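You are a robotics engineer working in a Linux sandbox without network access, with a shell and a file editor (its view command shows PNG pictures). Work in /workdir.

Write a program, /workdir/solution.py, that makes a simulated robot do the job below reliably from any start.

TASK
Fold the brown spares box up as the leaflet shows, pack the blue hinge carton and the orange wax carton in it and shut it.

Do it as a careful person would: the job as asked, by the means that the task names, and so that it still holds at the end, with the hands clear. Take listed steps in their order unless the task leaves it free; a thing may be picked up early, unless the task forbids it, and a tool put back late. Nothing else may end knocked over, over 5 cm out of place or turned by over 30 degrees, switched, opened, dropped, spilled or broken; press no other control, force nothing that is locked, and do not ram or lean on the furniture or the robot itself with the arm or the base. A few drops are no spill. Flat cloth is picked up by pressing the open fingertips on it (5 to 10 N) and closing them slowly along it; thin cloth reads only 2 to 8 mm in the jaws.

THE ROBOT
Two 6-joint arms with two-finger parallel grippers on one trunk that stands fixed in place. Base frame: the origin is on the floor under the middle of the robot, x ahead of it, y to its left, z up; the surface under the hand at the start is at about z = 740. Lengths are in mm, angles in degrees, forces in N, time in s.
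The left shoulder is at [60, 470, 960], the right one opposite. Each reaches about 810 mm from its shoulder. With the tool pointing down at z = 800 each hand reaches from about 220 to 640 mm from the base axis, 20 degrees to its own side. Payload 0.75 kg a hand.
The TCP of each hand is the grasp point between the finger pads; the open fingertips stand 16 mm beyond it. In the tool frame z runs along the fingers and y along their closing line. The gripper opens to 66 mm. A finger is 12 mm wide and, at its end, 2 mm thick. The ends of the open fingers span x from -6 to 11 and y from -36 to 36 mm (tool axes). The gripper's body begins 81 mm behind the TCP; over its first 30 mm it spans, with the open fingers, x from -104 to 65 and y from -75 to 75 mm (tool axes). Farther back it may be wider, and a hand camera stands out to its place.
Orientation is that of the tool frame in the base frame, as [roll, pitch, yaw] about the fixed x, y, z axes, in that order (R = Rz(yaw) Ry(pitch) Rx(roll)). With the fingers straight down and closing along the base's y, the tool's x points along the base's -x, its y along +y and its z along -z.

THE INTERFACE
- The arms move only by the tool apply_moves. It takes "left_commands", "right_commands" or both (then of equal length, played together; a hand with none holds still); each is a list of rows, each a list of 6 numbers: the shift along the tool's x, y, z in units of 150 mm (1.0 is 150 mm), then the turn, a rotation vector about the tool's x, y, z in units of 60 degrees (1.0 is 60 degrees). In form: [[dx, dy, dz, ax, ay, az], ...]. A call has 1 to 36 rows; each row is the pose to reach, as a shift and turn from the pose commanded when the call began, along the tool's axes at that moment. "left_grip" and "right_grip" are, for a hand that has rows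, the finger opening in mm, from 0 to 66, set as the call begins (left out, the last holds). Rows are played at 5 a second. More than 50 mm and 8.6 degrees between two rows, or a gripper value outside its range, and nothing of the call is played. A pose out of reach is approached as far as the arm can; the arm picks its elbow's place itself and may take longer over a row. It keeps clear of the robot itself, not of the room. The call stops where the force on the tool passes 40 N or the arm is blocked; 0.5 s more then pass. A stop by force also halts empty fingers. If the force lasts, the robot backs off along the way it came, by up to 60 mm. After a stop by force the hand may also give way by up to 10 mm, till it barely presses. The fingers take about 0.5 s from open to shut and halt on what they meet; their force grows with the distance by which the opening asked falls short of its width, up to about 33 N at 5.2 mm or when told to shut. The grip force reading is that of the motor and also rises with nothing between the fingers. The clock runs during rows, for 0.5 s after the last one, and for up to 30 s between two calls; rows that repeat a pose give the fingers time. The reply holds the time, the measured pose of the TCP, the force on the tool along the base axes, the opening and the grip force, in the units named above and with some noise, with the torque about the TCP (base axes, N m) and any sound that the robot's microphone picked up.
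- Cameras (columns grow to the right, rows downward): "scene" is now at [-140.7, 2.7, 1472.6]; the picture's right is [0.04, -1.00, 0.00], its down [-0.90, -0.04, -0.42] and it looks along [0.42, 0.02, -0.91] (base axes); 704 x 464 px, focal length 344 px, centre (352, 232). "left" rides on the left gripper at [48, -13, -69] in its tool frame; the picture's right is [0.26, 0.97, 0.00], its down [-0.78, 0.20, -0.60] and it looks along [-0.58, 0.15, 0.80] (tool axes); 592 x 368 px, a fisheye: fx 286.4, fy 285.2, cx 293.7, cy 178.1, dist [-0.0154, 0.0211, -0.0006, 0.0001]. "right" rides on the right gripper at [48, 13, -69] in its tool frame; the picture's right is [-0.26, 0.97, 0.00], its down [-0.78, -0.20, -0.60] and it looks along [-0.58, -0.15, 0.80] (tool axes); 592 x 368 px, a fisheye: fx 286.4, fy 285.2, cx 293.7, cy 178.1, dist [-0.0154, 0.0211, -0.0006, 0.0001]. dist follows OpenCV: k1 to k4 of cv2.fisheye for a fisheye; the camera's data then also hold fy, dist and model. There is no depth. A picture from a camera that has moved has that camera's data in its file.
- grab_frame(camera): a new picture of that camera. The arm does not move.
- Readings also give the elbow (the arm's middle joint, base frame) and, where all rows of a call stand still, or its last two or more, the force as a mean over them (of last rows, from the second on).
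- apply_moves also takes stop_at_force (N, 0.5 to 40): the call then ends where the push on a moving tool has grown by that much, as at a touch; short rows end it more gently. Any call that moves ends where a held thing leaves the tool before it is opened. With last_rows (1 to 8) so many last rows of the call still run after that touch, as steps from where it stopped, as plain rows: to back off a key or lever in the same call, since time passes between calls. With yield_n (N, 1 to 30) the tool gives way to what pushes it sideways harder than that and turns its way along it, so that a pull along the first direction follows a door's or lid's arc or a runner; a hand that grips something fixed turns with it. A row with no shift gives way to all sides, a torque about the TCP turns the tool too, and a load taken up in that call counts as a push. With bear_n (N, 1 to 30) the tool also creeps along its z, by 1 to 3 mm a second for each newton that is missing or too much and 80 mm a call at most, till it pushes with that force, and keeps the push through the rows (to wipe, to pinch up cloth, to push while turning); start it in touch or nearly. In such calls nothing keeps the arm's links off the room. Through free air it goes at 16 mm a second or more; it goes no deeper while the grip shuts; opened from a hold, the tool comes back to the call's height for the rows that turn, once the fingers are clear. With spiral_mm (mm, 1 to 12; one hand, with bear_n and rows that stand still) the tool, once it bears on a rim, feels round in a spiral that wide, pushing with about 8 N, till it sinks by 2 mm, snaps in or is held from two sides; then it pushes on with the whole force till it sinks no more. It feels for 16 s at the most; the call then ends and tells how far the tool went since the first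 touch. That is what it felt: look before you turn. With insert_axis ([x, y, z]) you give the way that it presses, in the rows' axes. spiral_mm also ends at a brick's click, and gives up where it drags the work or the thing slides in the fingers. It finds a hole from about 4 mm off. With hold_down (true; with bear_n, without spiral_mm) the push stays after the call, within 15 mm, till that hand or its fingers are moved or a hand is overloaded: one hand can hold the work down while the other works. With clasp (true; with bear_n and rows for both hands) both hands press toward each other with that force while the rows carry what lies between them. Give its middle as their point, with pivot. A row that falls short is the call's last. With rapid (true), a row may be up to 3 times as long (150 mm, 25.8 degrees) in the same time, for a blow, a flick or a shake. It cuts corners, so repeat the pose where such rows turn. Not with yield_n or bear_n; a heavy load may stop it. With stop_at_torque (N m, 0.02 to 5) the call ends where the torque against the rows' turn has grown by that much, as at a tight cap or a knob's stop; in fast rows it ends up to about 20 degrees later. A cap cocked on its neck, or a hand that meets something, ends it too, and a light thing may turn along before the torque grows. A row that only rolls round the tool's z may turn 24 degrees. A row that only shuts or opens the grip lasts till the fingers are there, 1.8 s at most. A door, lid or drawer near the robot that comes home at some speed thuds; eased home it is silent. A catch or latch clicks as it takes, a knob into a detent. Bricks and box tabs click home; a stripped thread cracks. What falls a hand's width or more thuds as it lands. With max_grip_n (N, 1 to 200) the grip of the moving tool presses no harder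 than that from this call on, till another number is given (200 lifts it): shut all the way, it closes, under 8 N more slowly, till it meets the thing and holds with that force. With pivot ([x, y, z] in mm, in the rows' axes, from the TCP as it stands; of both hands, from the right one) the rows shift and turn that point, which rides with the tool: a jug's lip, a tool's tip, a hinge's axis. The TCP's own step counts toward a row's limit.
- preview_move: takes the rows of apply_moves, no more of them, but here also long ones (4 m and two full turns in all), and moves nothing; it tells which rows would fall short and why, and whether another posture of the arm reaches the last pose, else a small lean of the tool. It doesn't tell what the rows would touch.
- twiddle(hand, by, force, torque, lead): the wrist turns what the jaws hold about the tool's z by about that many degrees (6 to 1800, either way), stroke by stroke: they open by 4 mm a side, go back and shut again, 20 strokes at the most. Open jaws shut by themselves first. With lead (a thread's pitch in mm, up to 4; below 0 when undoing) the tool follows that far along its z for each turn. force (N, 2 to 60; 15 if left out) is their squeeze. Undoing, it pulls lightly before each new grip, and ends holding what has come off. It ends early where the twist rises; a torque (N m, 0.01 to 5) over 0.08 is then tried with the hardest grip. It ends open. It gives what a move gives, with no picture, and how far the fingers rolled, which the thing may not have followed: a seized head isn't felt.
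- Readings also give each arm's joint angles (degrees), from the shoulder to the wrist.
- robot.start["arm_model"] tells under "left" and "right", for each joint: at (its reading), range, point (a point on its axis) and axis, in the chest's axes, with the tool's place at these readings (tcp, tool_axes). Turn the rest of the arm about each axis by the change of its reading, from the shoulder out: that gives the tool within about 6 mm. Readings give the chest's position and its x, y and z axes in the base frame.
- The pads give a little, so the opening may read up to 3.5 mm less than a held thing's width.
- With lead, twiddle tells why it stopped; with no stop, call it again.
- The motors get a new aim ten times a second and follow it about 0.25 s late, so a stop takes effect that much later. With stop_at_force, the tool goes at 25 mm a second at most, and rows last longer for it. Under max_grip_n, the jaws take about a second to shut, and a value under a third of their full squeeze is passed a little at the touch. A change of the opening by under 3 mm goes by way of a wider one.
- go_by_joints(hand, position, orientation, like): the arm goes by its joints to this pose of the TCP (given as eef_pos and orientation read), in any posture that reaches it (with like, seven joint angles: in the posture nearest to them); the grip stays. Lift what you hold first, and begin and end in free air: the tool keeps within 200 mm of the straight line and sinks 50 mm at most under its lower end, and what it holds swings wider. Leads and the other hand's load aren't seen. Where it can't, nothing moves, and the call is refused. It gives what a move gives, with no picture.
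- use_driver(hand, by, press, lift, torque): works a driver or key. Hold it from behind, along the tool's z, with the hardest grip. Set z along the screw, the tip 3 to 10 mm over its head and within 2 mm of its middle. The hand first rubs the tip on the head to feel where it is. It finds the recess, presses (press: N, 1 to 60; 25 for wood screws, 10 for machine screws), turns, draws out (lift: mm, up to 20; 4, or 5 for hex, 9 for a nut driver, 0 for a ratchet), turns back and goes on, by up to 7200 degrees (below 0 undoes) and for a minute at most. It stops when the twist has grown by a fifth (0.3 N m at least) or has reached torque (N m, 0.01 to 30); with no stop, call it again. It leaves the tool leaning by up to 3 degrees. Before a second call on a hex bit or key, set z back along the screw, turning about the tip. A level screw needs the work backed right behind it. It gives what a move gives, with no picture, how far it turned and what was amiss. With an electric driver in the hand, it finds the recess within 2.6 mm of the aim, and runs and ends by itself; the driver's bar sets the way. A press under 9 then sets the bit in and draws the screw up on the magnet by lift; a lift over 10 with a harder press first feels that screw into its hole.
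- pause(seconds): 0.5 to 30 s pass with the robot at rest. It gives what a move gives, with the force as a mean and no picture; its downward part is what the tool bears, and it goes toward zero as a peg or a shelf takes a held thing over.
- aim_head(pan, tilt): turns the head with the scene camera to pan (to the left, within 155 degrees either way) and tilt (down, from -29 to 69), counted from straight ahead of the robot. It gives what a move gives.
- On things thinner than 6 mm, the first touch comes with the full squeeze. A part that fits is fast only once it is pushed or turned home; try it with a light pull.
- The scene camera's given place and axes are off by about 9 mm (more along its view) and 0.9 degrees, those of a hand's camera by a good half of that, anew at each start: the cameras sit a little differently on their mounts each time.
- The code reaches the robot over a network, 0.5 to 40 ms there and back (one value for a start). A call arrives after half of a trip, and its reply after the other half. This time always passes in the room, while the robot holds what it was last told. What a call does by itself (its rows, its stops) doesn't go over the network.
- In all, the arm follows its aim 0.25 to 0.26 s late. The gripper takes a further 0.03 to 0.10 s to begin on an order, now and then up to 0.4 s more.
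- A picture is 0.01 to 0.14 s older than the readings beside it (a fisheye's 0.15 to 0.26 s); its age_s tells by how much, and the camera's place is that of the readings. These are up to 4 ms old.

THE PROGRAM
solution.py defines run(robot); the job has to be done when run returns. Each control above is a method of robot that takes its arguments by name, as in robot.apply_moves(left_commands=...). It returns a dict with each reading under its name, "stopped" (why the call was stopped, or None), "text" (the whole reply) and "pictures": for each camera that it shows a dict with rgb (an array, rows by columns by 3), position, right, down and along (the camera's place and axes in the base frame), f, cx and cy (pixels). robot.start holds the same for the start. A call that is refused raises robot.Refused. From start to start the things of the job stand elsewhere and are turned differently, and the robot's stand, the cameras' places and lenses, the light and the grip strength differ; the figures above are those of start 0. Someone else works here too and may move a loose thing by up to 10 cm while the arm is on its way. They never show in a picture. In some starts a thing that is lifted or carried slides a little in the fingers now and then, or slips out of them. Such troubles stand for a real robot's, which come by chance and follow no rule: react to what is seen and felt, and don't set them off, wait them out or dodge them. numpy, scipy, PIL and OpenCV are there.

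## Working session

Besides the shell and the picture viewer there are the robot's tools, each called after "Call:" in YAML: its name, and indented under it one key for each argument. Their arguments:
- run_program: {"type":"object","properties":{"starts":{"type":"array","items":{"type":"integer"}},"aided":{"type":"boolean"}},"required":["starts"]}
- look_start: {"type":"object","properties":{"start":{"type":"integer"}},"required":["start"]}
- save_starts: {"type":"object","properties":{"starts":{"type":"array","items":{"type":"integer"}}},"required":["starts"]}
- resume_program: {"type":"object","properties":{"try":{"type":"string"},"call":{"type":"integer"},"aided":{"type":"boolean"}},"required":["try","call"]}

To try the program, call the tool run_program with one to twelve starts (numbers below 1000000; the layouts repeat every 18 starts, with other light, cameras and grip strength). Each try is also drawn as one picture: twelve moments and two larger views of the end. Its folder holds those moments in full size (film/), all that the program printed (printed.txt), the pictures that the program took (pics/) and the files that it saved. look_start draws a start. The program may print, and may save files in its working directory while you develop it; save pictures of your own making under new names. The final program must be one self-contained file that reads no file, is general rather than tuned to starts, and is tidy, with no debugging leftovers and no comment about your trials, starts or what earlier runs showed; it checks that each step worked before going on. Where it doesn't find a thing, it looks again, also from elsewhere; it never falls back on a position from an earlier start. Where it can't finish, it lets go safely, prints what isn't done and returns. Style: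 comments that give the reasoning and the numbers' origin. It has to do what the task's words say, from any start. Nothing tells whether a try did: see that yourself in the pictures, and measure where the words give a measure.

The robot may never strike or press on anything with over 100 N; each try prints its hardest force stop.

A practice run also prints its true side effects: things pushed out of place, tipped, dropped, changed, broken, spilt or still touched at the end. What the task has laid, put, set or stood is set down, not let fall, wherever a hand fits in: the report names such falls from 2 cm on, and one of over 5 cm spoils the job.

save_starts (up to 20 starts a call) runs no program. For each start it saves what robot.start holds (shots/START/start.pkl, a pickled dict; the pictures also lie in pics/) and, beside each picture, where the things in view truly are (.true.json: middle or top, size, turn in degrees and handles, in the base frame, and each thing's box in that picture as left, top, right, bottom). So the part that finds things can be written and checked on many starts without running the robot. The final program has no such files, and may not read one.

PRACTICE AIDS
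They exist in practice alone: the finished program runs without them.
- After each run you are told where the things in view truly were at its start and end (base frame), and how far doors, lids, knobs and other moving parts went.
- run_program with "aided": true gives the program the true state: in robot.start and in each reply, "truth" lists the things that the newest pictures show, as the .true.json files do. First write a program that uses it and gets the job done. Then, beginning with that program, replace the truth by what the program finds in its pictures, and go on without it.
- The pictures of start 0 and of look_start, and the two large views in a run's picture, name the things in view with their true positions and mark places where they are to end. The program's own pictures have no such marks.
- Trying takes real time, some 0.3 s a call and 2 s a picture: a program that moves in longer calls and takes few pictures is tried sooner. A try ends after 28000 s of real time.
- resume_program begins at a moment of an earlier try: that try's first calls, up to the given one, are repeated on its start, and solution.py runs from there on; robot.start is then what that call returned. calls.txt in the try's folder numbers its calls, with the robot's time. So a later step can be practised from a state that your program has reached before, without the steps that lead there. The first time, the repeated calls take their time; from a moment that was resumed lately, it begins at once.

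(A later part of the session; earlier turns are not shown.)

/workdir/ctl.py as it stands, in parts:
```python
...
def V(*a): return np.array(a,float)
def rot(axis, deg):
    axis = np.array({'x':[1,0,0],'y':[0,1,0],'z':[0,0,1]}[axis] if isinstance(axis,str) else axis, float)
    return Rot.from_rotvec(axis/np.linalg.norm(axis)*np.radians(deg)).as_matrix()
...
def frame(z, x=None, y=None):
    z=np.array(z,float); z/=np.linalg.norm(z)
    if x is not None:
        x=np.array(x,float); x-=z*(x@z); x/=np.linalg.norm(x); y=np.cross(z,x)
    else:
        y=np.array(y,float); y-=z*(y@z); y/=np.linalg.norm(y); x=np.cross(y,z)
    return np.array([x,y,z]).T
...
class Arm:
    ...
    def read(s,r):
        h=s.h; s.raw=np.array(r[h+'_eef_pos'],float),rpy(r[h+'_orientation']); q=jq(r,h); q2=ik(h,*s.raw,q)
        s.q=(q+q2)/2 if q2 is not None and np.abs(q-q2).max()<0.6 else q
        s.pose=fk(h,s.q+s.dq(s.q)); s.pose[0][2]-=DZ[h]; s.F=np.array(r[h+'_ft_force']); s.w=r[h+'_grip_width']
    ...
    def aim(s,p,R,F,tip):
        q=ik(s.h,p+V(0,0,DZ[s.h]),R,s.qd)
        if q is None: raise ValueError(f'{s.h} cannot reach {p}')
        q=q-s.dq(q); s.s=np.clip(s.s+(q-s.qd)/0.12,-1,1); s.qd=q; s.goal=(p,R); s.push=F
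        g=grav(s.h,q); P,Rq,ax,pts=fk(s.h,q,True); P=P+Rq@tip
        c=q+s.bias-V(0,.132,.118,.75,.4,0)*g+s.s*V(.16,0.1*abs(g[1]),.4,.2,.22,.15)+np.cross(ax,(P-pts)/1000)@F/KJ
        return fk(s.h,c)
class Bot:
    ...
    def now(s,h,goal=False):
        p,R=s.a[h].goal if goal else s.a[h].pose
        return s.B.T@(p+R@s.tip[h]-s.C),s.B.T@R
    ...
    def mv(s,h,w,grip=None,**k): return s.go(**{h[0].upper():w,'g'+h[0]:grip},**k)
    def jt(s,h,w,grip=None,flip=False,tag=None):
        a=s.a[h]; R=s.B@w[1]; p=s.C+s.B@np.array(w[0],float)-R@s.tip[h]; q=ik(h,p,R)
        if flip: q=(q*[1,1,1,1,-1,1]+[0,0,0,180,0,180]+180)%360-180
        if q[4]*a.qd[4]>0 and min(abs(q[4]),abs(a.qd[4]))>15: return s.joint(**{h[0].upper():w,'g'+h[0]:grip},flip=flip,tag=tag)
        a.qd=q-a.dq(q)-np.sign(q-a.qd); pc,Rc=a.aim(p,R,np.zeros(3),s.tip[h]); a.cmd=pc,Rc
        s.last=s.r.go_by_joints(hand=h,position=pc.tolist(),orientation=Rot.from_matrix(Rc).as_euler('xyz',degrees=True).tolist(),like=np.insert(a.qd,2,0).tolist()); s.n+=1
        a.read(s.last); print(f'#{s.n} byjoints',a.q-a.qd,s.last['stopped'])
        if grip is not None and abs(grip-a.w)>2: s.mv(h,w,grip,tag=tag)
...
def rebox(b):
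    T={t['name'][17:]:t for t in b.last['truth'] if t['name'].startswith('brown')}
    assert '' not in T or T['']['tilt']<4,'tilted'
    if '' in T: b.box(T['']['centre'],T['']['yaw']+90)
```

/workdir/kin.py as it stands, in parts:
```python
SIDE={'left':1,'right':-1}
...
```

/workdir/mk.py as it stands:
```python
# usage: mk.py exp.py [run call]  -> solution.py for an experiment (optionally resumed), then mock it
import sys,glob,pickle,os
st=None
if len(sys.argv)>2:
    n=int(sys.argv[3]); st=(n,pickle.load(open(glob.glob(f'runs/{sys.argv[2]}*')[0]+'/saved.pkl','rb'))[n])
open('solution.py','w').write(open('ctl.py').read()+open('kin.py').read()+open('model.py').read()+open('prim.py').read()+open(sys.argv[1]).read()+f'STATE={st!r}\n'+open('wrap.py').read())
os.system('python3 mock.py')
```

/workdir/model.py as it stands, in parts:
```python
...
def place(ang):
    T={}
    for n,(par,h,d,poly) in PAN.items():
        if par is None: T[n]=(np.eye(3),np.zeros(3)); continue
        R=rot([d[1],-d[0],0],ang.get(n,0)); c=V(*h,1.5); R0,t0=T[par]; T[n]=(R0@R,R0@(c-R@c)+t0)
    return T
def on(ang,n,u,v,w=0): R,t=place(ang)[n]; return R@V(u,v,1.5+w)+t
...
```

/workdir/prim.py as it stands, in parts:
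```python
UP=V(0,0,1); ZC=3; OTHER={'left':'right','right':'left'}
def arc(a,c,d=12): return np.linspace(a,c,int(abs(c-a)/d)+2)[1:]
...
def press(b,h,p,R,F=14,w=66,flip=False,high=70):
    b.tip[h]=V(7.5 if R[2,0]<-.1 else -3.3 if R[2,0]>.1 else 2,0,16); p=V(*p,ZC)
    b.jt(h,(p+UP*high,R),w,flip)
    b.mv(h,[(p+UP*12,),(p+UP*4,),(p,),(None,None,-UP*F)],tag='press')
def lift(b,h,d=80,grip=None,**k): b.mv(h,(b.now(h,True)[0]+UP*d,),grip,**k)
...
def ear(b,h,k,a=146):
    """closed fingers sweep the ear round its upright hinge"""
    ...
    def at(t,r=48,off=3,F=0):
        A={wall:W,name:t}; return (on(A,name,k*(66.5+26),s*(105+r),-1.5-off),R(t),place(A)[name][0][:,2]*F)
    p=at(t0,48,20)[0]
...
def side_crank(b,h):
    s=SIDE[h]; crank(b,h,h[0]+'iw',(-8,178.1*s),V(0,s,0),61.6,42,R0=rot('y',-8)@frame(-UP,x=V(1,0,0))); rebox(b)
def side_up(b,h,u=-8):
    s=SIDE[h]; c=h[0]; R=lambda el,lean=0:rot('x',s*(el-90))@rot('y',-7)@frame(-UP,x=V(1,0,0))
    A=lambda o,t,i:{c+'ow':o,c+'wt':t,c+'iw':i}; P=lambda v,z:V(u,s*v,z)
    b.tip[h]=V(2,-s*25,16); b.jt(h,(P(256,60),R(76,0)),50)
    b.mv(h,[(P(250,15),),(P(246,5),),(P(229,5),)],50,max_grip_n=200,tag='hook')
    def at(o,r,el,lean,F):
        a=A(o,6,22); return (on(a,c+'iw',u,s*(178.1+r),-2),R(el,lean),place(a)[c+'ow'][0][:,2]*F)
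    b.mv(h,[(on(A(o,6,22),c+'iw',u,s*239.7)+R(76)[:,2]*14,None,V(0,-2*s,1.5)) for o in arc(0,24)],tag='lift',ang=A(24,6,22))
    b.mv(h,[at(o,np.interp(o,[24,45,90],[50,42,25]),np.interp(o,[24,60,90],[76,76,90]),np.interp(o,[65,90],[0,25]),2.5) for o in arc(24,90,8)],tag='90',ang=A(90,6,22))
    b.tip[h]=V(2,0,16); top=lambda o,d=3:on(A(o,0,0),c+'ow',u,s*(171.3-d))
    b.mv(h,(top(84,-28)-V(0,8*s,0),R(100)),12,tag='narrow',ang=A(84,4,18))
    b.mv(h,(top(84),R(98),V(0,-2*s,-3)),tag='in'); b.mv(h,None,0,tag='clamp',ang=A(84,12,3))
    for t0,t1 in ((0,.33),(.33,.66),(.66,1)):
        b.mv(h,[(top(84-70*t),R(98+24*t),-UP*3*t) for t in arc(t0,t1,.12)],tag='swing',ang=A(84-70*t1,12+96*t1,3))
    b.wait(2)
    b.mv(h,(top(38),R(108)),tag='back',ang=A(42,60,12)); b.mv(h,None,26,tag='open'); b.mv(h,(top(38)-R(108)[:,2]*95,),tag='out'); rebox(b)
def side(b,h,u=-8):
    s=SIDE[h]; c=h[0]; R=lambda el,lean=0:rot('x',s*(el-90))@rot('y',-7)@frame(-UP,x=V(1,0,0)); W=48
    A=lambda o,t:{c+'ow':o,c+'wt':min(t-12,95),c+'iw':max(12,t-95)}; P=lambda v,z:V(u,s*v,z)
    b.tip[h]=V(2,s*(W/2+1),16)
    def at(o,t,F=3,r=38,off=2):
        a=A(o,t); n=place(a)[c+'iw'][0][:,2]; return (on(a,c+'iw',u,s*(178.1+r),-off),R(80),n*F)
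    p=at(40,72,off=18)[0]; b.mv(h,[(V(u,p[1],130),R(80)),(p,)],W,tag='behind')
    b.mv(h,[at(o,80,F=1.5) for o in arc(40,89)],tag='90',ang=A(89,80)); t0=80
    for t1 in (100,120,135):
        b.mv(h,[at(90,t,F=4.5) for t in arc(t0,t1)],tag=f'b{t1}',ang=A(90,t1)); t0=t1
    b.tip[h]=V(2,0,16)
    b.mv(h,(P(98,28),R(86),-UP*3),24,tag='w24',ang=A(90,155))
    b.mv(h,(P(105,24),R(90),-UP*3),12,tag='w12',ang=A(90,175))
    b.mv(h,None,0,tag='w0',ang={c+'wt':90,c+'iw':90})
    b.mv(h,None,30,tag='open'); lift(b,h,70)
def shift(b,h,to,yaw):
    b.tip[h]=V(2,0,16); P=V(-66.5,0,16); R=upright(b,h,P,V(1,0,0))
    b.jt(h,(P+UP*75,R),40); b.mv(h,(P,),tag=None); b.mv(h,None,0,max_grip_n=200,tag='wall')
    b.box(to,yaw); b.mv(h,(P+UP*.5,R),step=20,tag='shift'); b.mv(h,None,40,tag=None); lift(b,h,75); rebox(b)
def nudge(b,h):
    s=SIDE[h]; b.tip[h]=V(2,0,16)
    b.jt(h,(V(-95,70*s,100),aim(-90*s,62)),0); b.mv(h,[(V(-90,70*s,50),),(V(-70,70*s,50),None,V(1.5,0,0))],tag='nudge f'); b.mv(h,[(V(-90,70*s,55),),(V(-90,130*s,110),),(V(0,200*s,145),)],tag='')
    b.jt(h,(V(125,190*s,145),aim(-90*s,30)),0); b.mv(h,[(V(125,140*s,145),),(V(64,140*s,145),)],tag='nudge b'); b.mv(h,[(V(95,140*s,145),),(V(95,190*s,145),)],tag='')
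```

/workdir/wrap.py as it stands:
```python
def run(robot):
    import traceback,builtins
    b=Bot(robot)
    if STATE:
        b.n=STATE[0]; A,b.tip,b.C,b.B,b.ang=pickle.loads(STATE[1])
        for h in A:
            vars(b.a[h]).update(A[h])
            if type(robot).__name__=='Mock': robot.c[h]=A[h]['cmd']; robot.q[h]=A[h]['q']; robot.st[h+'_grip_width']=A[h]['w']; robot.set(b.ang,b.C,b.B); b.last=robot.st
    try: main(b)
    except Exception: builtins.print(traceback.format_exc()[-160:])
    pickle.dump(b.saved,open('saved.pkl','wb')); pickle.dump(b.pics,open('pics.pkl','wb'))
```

```bash
cd /workdir && python3 - <<'E'
s=open('prim.py').read()
i=s.index("def side_up(b"); j=s.index("def shift")
s=s[:i]+'''def side(b,h,u=-8):
    s=SIDE[h]; c=h[0]; R=lambda el:rot('x',s*(el-90))@rot('y',-7)@frame(-UP,x=V(1,0,0)); W=40
    A=lambda o,t:{c+'ow':o,c+'wt':np.interp(t,[10,20,45,130],[0,4,18,92]),c+'iw':t-np.interp(t,[10,20,45,130],[0,4,18,92])}; P=lambda v,z:V(u,s*v,z)
    def at(o,t,F=3,r=26,off=2,el=76):
        a=A(o,t); n=place(a)[c+'iw'][0][:,2]; return (on(a,c+'iw',u,s*(178.1+r),-off),R(el),n*F)
    b.tip[h]=V(2,-s*W/2,16); b.jt(h,(P(254,40),R(76)),W)
    b.mv(h,[(P(250,15),),(P(247,2.5),),(P(233,2.5),None,V(0,-s,0))],W,max_grip_n=200,tag='hook')
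    b.mv(h,[(at(o,19,r=61.6)[0]+R(76)[:,2]*10,None,V(0,-3*s,1.5)) for o in arc(0,24)],step=12,tag='lift',ang=A(24,20))
    b.mv(h,[at(o,20,2.5,np.interp(o,[24,45,80],[52,46,40])) for o in arc(24,84)],tag='84',ang=A(84,20))
    b.mv(h,[at(o,10,0,40) for o in arc(84,42,20)]+[(P(215,90),),(P(225,125),),(P(250,125),)],tag='let go',ang=A(45,10))
    b.tip[h]=V(2,s*(W/2+1),16)
    b.mv(h,[(P(212,70),),(P(185,72),),(P(150,88),),at(89,25,2.5)],tag='90',ang=A(89,25)); t0=25
    for t1 in (50,70,90,110,130):
        b.mv(h,[at(90,t,F=6.5,el=80) for t in arc(t0,t1)],tag=f'b{t1}',ang=A(90,t1)); t0=t1
    assert b.now(h)[0][2]<58
    b.tip[h]=V(2,0,16)
    b.mv(h,(P(98,34),R(86),-UP*5),24,tag='w24',ang=A(90,155))
    b.mv(h,(P(105,26),R(90),-UP*4),12,tag='w12',ang=A(90,175))
    b.mv(h,None,0,tag='w0',ang={c+'wt':90,c+'iw':90})
    b.mv(h,None,30,tag='open'); lift(b,h,70)
'''+s[j:]
s=s.replace("61.6,42,R0=rot","61.6,30,R0=rot")
s=s.replace("k*(66.5+26)","k*(66.5+np.interp(t,[-10,60],[19,28]))")
open('prim.py','w').write(s)
E
cat > e6.py <<'E'
def main(b):
    rebox(b); press(b,'left',(-20,66),aim(-80,50,-5),w=0,F=14,high=90)
    ear(b,'right',1); ear(b,'right',-1); nudge(b,'right'); side_crank(b,'right'); side(b,'right')
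E
python3 mk.py e6.py 036 100 | grep -v '^#\S* \S* | [lr]\[[^|]*| [lr].f[^|]*$'
```

```text
#101 None | l[41, 28, 101, 54, 30, -82] | HANDS 1 rail d405
#102 press | l[41, 41, 101, 76, 25, -106] | l.rail-lfe 5 | HANDS 12 d405 d405
#103 None | r[15, 53, 65, 58, 71, -80] | l.rail-lfe 5
#104 ear0 | r[18, 61, 60, 60, 68, -81] | l.rail-lfe 5 | r.f+-rbe -1@29
#105 ear 50 | r[21, 42, 100, 81, 46, -76] | l.rail-lfe 5
#106 ear 100 | r[30, 38, 108, 105, 32, -62] | l.rail-lfe 5
#107 ear 146 | r[37, 40, 105, 127, 21, -49] | l.rail-lfe 5
#109 ear off | r[21, 32, 107, 80, 45, -65] | l.rail-lfe 5
#110 None | r[48, 15, 121, 23, 24, -26] | l.rail-lfe 5
#111 ear0 | r[48, 24, 122, 34, 15, -37] | l.rail-lfe 5
#112 ear 50 | r[34, 29, 114, 67, 24, -82] | l.rail-lfe 5 | r.f--rfe -1@15
#113 ear 100 | r[32, 36, 107, 81, 34, -98] | l.rail-lfe 5
#114 ear 146 | r[33, 41, 104, 91, 43, -107] | l.rail-lfe 5
#116 ear off | r[30, 22, 114, 61, 31, -78] | l.rail-lfe 5
#117 None | r[47, 21, 107, 38, 34, -66] | l.rail-lfe 5
#118 nudge f | r[44, 30, 104, 44, 31, -75] | l.rail-lfe 5 | r.f--fw -1@17
#119  | r[24, 17, 104, 37, 51, -83] | l.rail-lfe 5
#120 None | r[9, 40, 81, 72, 66, -112] | l.rail-lfe 5
#121 nudge b | r[17, 33, 95, 79, 58, -117] | l.rail-lfe 5
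#122  | r[10, 36, 90, 74, 64, -117] | l.rail-lfe 5
#123 None | r[36, 26, 105, 1, 41, -139] | l.rail-lfe 5
#124 down | r[36, 33, 106, 0, 33, -138] | l.rail-lfe 5 | r.f+-table -0
#125 pinch | r[36, 33, 105, 0, 34, -138] | l.rail-lfe 5 | r.f+-riw -1@58
#126 rock | r[47, 46, 81, -22, 72, -120] | l.rail-lfe 5 | r.rail-rfe 6
#127 off | r[37, 27, 103, -2, 43, -136] | l.rail-lfe 5
#128 None | r[28, 23, 115, 22, 30, -163] | l.rail-lfe 5
#129 hook | r[30, 29, 112, 23, 25, -162] | l.rail-lfe 5
#130 lift | r[32, 23, 109, 18, 35, -154] | l.rail-lfe 5
#131 84 | r[44, 28, 88, 11, 49, -137] | l.rail-lfe 5
#132 let go | r[28, 12, 110, 17, 44, -156] | l.rail-lfe 5
#133 90 | r[41, 27, 96, 13, 43, -141] | l.rail-lfe 5
#134 b50 | r[43, 30, 91, 8, 47, -136] | l.rail-lfe 5
#135 b70 | r[44, 32, 89, 7, 46, -135] | l.rail-lfe 5
#136 b90 | r[44, 33, 89, 7, 45, -135] | l.rail-lfe 5
#137 b110 | r[44, 34, 90, 8, 44, -135] | l.rail-lfe 5
#138 b130 | r[44, 35, 91, 8, 42, -135] | l.rail-lfe 5
#139 w24 | r[46, 39, 85, 2, 48, -129] | l.rail-lfe 5 | r.f+-rfe -1@21
#140 w12 | r[47, 41, 83, -2, 51, -127] | l.rail-lfe 5 | r.f+-rfe -1@16
#141 w0 | r[47, 41, 83, -2, 51, -127] | l.rail-lfe 5 | r.f+-rfe -1@25 | r.f+-row -1@34 | r.f--riw -1@36
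#142 open | r[47, 41, 83, -2, 51, -127] | l.rail-lfe 5
#143  | r[47, 34, 81, -1, 60, -128] | l.rail-lfe 5
mock ok 43 calls 0 pics 67 s
```

```bash
cd /workdir; ls; cat ctl.py
```

```text
calib.pkl
calib_fit.py
ctl.py
e1.py
e2.py
e3.py
e4.py
e5.py
e6.py
flat.py
kin.py
lg.py
lg.sh
lib0.py
mk.py
mock.py
model.py
mont.py
pics
plan.py
prim.py
prim_old.py
runs
shots
solution.py
start0
t.py
tab.py
v
vis0.py
wrap.py
import numpy as np, os, cv2, time, pickle, builtins
from scipy.spatial.transform import Rotation as Rot
np.set_printoptions(precision=1, suppress=True, linewidth=200)
_f=open('log.txt','w')
def print(*a,**k): builtins.print(*a,file=_f,flush=True,**k)
DOWN = np.array([[-1.,0,0],[0,1,0],[0,0,-1]])
def V(*a): return np.array(a,float)
def rot(axis, deg):
    axis = np.array({'x':[1,0,0],'y':[0,1,0],'z':[0,0,1]}[axis] if isinstance(axis,str) else axis, float)
    return Rot.from_rotvec(axis/np.linalg.norm(axis)*np.radians(deg)).as_matrix()
def rpy(o): return Rot.from_euler('xyz', o, degrees=True).as_matrix()
def frame(z, x=None, y=None):
    z=np.array(z,float); z/=np.linalg.norm(z)
    if x is not None:
        x=np.array(x,float); x-=z*(x@z); x/=np.linalg.norm(x); y=np.cross(z,x)
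    else:
        y=np.array(y,float); y-=z*(y@z); y/=np.linalg.norm(y); x=np.cross(y,z)
    return np.array([x,y,z]).T
def sd(a): return np.sin(np.radians(a))
def cd(a): return np.cos(np.radians(a))
def tr(r):
    T={t['name']:t for t in r.get('truth',[])}
    o=''
    if 'brown spares box' in T:
        b=T['brown spares box']; o+="box %d,%d,%d y%d t%d "%(*b['centre'],b['yaw']+90,b['tilt'])
    for n in sorted(T):
        if 'now' in T[n] and abs(T[n]['now'])>1.5: o+=''.join(w[0] for w in n[17:].split())+f"={T[n]['now']:.0f} "
    return o
TIP=V(2,0,16)
CAL={'left':([-1.13,-0.99,0.41,3.26,-0.6,1.05],[0,0.03,0.15,0.7,0,0]),'right':([1.43,0.77,-0.5,-4.78,0.5,-0.92],[0,-0.04,0,-0.71,0.2,0])}
DZ={'left':1.8,'right':-0.6}
KJ=V(1.3,4.2,4,0.95,1.0,0.25)
class Arm:
    def __init__(s,h,r):
        s.h=h; s.off,s.flex=map(np.array,CAL[h]); s.bias=np.zeros(6); s.read(r); s.sync(); s.grip=None
    def read(s,r):
        h=s.h; s.raw=np.array(r[h+'_eef_pos'],float),rpy(r[h+'_orientation']); q=jq(r,h); q2=ik(h,*s.raw,q)
        s.q=(q+q2)/2 if q2 is not None and np.abs(q-q2).max()<0.6 else q
        s.pose=fk(h,s.q+s.dq(s.q)); s.pose[0][2]-=DZ[h]; s.F=np.array(r[h+'_ft_force']); s.w=r[h+'_grip_width']
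    def sync(s): s.cmd=s.raw; s.qd=s.q.copy(); s.goal=s.pose; s.s=np.zeros(6); s.push=np.zeros(3)
    def dq(s,q): return s.off+s.flex*grav(s.h,q)
    def aim(s,p,R,F,tip):
        q=ik(s.h,p+V(0,0,DZ[s.h]),R,s.qd)
        if q is None: raise ValueError(f'{s.h} cannot reach {p}')
        q=q-s.dq(q); s.s=np.clip(s.s+(q-s.qd)/0.12,-1,1); s.qd=q; s.goal=(p,R); s.push=F
        g=grav(s.h,q); P,Rq,ax,pts=fk(s.h,q,True); P=P+Rq@tip
        c=q+s.bias-V(0,.132,.118,.75,.4,0)*g+s.s*V(.16,0.1*abs(g[1]),.4,.2,.22,.15)+np.cross(ax,(P-pts)/1000)@F/KJ
        return fk(s.h,c)
class Bot:
    def __init__(s,robot):
        s.r=robot; s.last=robot.start; s.a={h:Arm(h,robot.start) for h in SIDE}; s.tip={h:TIP for h in SIDE}; s.box()
    def box(s,C=None,yaw=None):
        if C is None:
            T={t['name']:t for t in s.last['truth']}['brown spares box']; C=T['centre']; yaw=T['yaw']+90
        s.C=V(C[0],C[1],740); s.B=rot('z',yaw)
    def now(s,h,goal=False):
        p,R=s.a[h].goal if goal else s.a[h].pose
        return s.B.T@(p+R@s.tip[h]-s.C),s.B.T@R
    def path(s,h,ways,step):
        p,R=s.now(h,True); F=s.B.T@s.a[h].push; o=[]
        for w in ways:
            p2=p if w[0] is None else np.array(w[0],float); R2=w[1] if len(w)>1 and w[1] is not None else R; F2=np.array(w[2],float) if len(w)>2 else np.zeros(3)
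            rv=Rot.from_matrix(R.T@R2).as_rotvec(); n=max(1,int(np.ceil(max(np.linalg.norm(p2-p)/step,np.degrees(np.linalg.norm(rv))/6.5))))
            for t in np.arange(1,n+1)/n:
                Rt=s.B@R@Rot.from_rotvec(rv*t).as_matrix(); o.append((s.C+s.B@(p+(p2-p)*t)-Rt@s.tip[h],Rt,s.B@(F+(F2-F)*t)))
            p,R,F=p2,R2,F2
        return o
    def go(s,L=None,R=None,gl=None,gr=None,step=30,tag='',**kw):
        P={h:s.path(h,w if isinstance(w,list) else [w],step) for h,w in (('left',L),('right',R)) if w is not None}
        G={'left':gl,'right':gr}
        for h in SIDE:
            if G[h] is not None and h not in P: P[h]=[(*s.a[h].goal,s.a[h].push)]
        return s.play(P,G,tag,**kw)
    ang={}; soft=False
    def play(s,P,G={},tag='',ang={},**kw):
        s.ang={**s.ang,**ang}; MOCK=type(s.r).__name__=='Mock'
        if MOCK: s.r.set(s.ang,s.C,s.B)
        n=max(map(len,P.values())); C={h:[s.a[h].aim(*p[min(i,len(p)-1)],s.tip[h]) for i in range(n)] for h,p in P.items()}
        rows=[]; prev={h:s.a[h].cmd for h in P}
        for i in range(n):
            rv={h:Rot.from_matrix(prev[h][1].T@C[h][i][1]).as_rotvec() for h in P}
            m=int(np.ceil(max(max(np.linalg.norm(C[h][i][0]-prev[h][0])/49,np.degrees(np.linalg.norm(rv[h]))/8.4,.1) for h in P)))
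            rows+=[{h:(prev[h][0]+(C[h][i][0]-prev[h][0])*t,prev[h][1]@Rot.from_rotvec(rv[h]*t).as_matrix()) for h in P} for t in np.arange(1,m+1)/m]; prev=rows[-1]
        i=0; fresh=True; P=list(P)
        while i<len(rows):
            args=dict(kw); held={h:s.a[h].cmd for h in SIDE}
            for h in P:
                p0,R0=s.a[h].cmd
                args[h+'_commands']=[[float(v) for v in np.r_[R0.T@(w[h][0]-p0)/150,np.degrees(Rot.from_matrix(R0.T@w[h][1]).as_rotvec())/60]] for w in rows[i:i+20]]
                if G.get(h) is not None and fresh: args[h+'_grip']=float(G[h])
                s.a[h].cmd=rows[i:i+20][-1][h]
            s.last=s.r.apply_moves(**args); s.n+=1; fresh=False
            for h in SIDE: s.a[h].read(s.last)
            for k in s.last:
                if not k.startswith(('left_','right_','left joints','right joints','chest','head','stop')) and k not in ('stopped','text','t','truth','pictures'): print('   NOTE',k,s.last[k]); assert 'reach' not in k
            why=s.last['stopped']
            if not why: i+=20; continue
            print('STOP',why[:70]); assert 'held thing' in why
            rest=[{**held,**w} for w in rows[i+int(why.split()[3])-1 if 'in row' in why else -1:]]; P=list(SIDE); i=0; fresh=True
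            for h in SIDE: s.a[h].cmd=s.a[h].raw
            mid=lambda a,c,t:(a[0]+(c[0]-a[0])*t,a[1]@Rot.from_rotvec(Rot.from_matrix(a[1].T@c[1]).as_rotvec()*t).as_matrix())
            rows=[{h:mid(s.a[h].cmd,rest[0][h],.5) for h in SIDE}]+rest
        if tag is not None:
            print(f'#{s.n} {tag}',*[f"{h[0].upper()} {s.now(h)[0]} e{s.now(h)[0]-s.now(h,True)[0]} F{(s.B.T@s.a[h].F).round().astype(int)} w{s.a[h].w:.1f}" for h in P],tr(s.last))
        if MOCK:
            o=clear(s.ang,{h:(*s.now(h,True),s.tip[h],s.a[h].w) for h in SIDE},s.C[0],B=s.B)
            if o or os.environ.get('Q'): builtins.print(f'#{s.n} {tag}',*[h[0]+str(s.a[h].qd.round().astype(int).tolist()) for h in P],*o,sep=' | ')
        s.saved[s.n]=pickle.dumps(({h:vars(s.a[h]) for h in SIDE},s.tip,s.C,s.B,s.ang))
        return s.last
    n=0; saved={}
    def mv(s,h,w,grip=None,**k): return s.go(**{h[0].upper():w,'g'+h[0]:grip},**k)
    def jt(s,h,w,grip=None,flip=False,tag=None):
        a=s.a[h]; R=s.B@w[1]; p=s.C+s.B@np.array(w[0],float)-R@s.tip[h]; q=ik(h,p,R)
        if flip: q=(q*[1,1,1,1,-1,1]+[0,0,0,180,0,180]+180)%360-180
        if q[4]*a.qd[4]>0 and min(abs(q[4]),abs(a.qd[4]))>15: return s.joint(**{h[0].upper():w,'g'+h[0]:grip},flip=flip,tag=tag)
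        a.qd=q-a.dq(q)-np.sign(q-a.qd); pc,Rc=a.aim(p,R,np.zeros(3),s.tip[h]); a.cmd=pc,Rc
        s.last=s.r.go_by_joints(hand=h,position=pc.tolist(),orientation=Rot.from_matrix(Rc).as_euler('xyz',degrees=True).tolist(),like=np.insert(a.qd,2,0).tolist()); s.n+=1
        a.read(s.last); print(f'#{s.n} byjoints',a.q-a.qd,s.last['stopped'])
        if grip is not None and abs(grip-a.w)>2: s.mv(h,w,grip,tag=tag)
    def wait(s,t): s.last=s.r.pause(seconds=t); s.n+=1; s.saved[s.n]=s.saved.get(s.n-1); print(f'#{s.n} wait',tr(s.last))
    def joint(s,L=None,R=None,gl=None,gr=None,tag=None,flip=False,**k):
        P={}
        for h,w in (('left',L),('right',R)):
            if w is None: continue
            a=s.a[h]; Rw=s.B@w[1]; q0=a.qd+a.dq(a.qd); q1=ik(h,s.C+s.B@np.array(w[0],float)-Rw@s.tip[h],Rw)
            if flip: q1=(q1*[1,1,1,1,-1,1]+[0,0,0,180,0,180]+180)%360-180
            n=int(np.ceil(np.abs((q1-q0)*[2,2,1.5,1,1,1]).max()/6+.01)); P[h]=[(*fk(h,q0+(q1-q0)*t),np.zeros(3)) for t in np.arange(1,n+1)/n]
        return s.play(P,{'left':gl,'right':gr},tag,**k)
    def absolute(s,h,p,R):
        a=s.a[h]; s.last=s.r.go_by_joints(hand=h,position=[float(v) for v in p],orientation=[float(v) for v in Rot.from_matrix(R).as_euler('xyz',degrees=True)]); s.n+=1
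        a.read(s.last); a.sync(); a.cmd=(np.array(p,float),R); print('abs',h,a.raw[0]-p,ik(h,*a.cmd,a.q)-a.q,s.last['stopped'],s.last['t'])
    def trim(s,h,n=1):
        a=s.a[h]
        for i in range(n):
            e=a.qd-a.q; big=abs(e)>0.1; a.bias=a.bias+np.clip(e,-.4,.4)*(big&(e*a.s>0)); a.s=np.where(big,np.sign(e),a.s); s.play({h:[(*a.goal,a.push)]},tag='trim')
    def pic(s,*cs):
        for c in cs:
            r=s.r.grab_frame(camera=c); s.n+=1; print(f'#{s.n} PIC',c,tr(r)); s.saved[s.n]=s.saved.get(s.n-1)
            s.pics.append((c,r['pictures'][c],{h:(s.a[h].q,s.a[h].w) for h in SIDE},r.get('truth')))
        return r
    pics=[]
    def head(s,pan,tilt): s.r.aim_head(pan=pan,tilt=tilt); s.n+=1; s.saved[s.n]=s.saved.get(s.n-1)
def angs(b): return {''.join(w[0] for w in t['name'][17:].split()):t['now'] for t in b.last.get('truth',[]) if 'now' in t}
def rebox(b):
    T={t['name'][17:]:t for t in b.last['truth'] if t['name'].startswith('brown')}
    assert '' not in T or T['']['tilt']<4,'tilted'
    if '' in T: b.box(T['']['centre'],T['']['yaw']+90)
```

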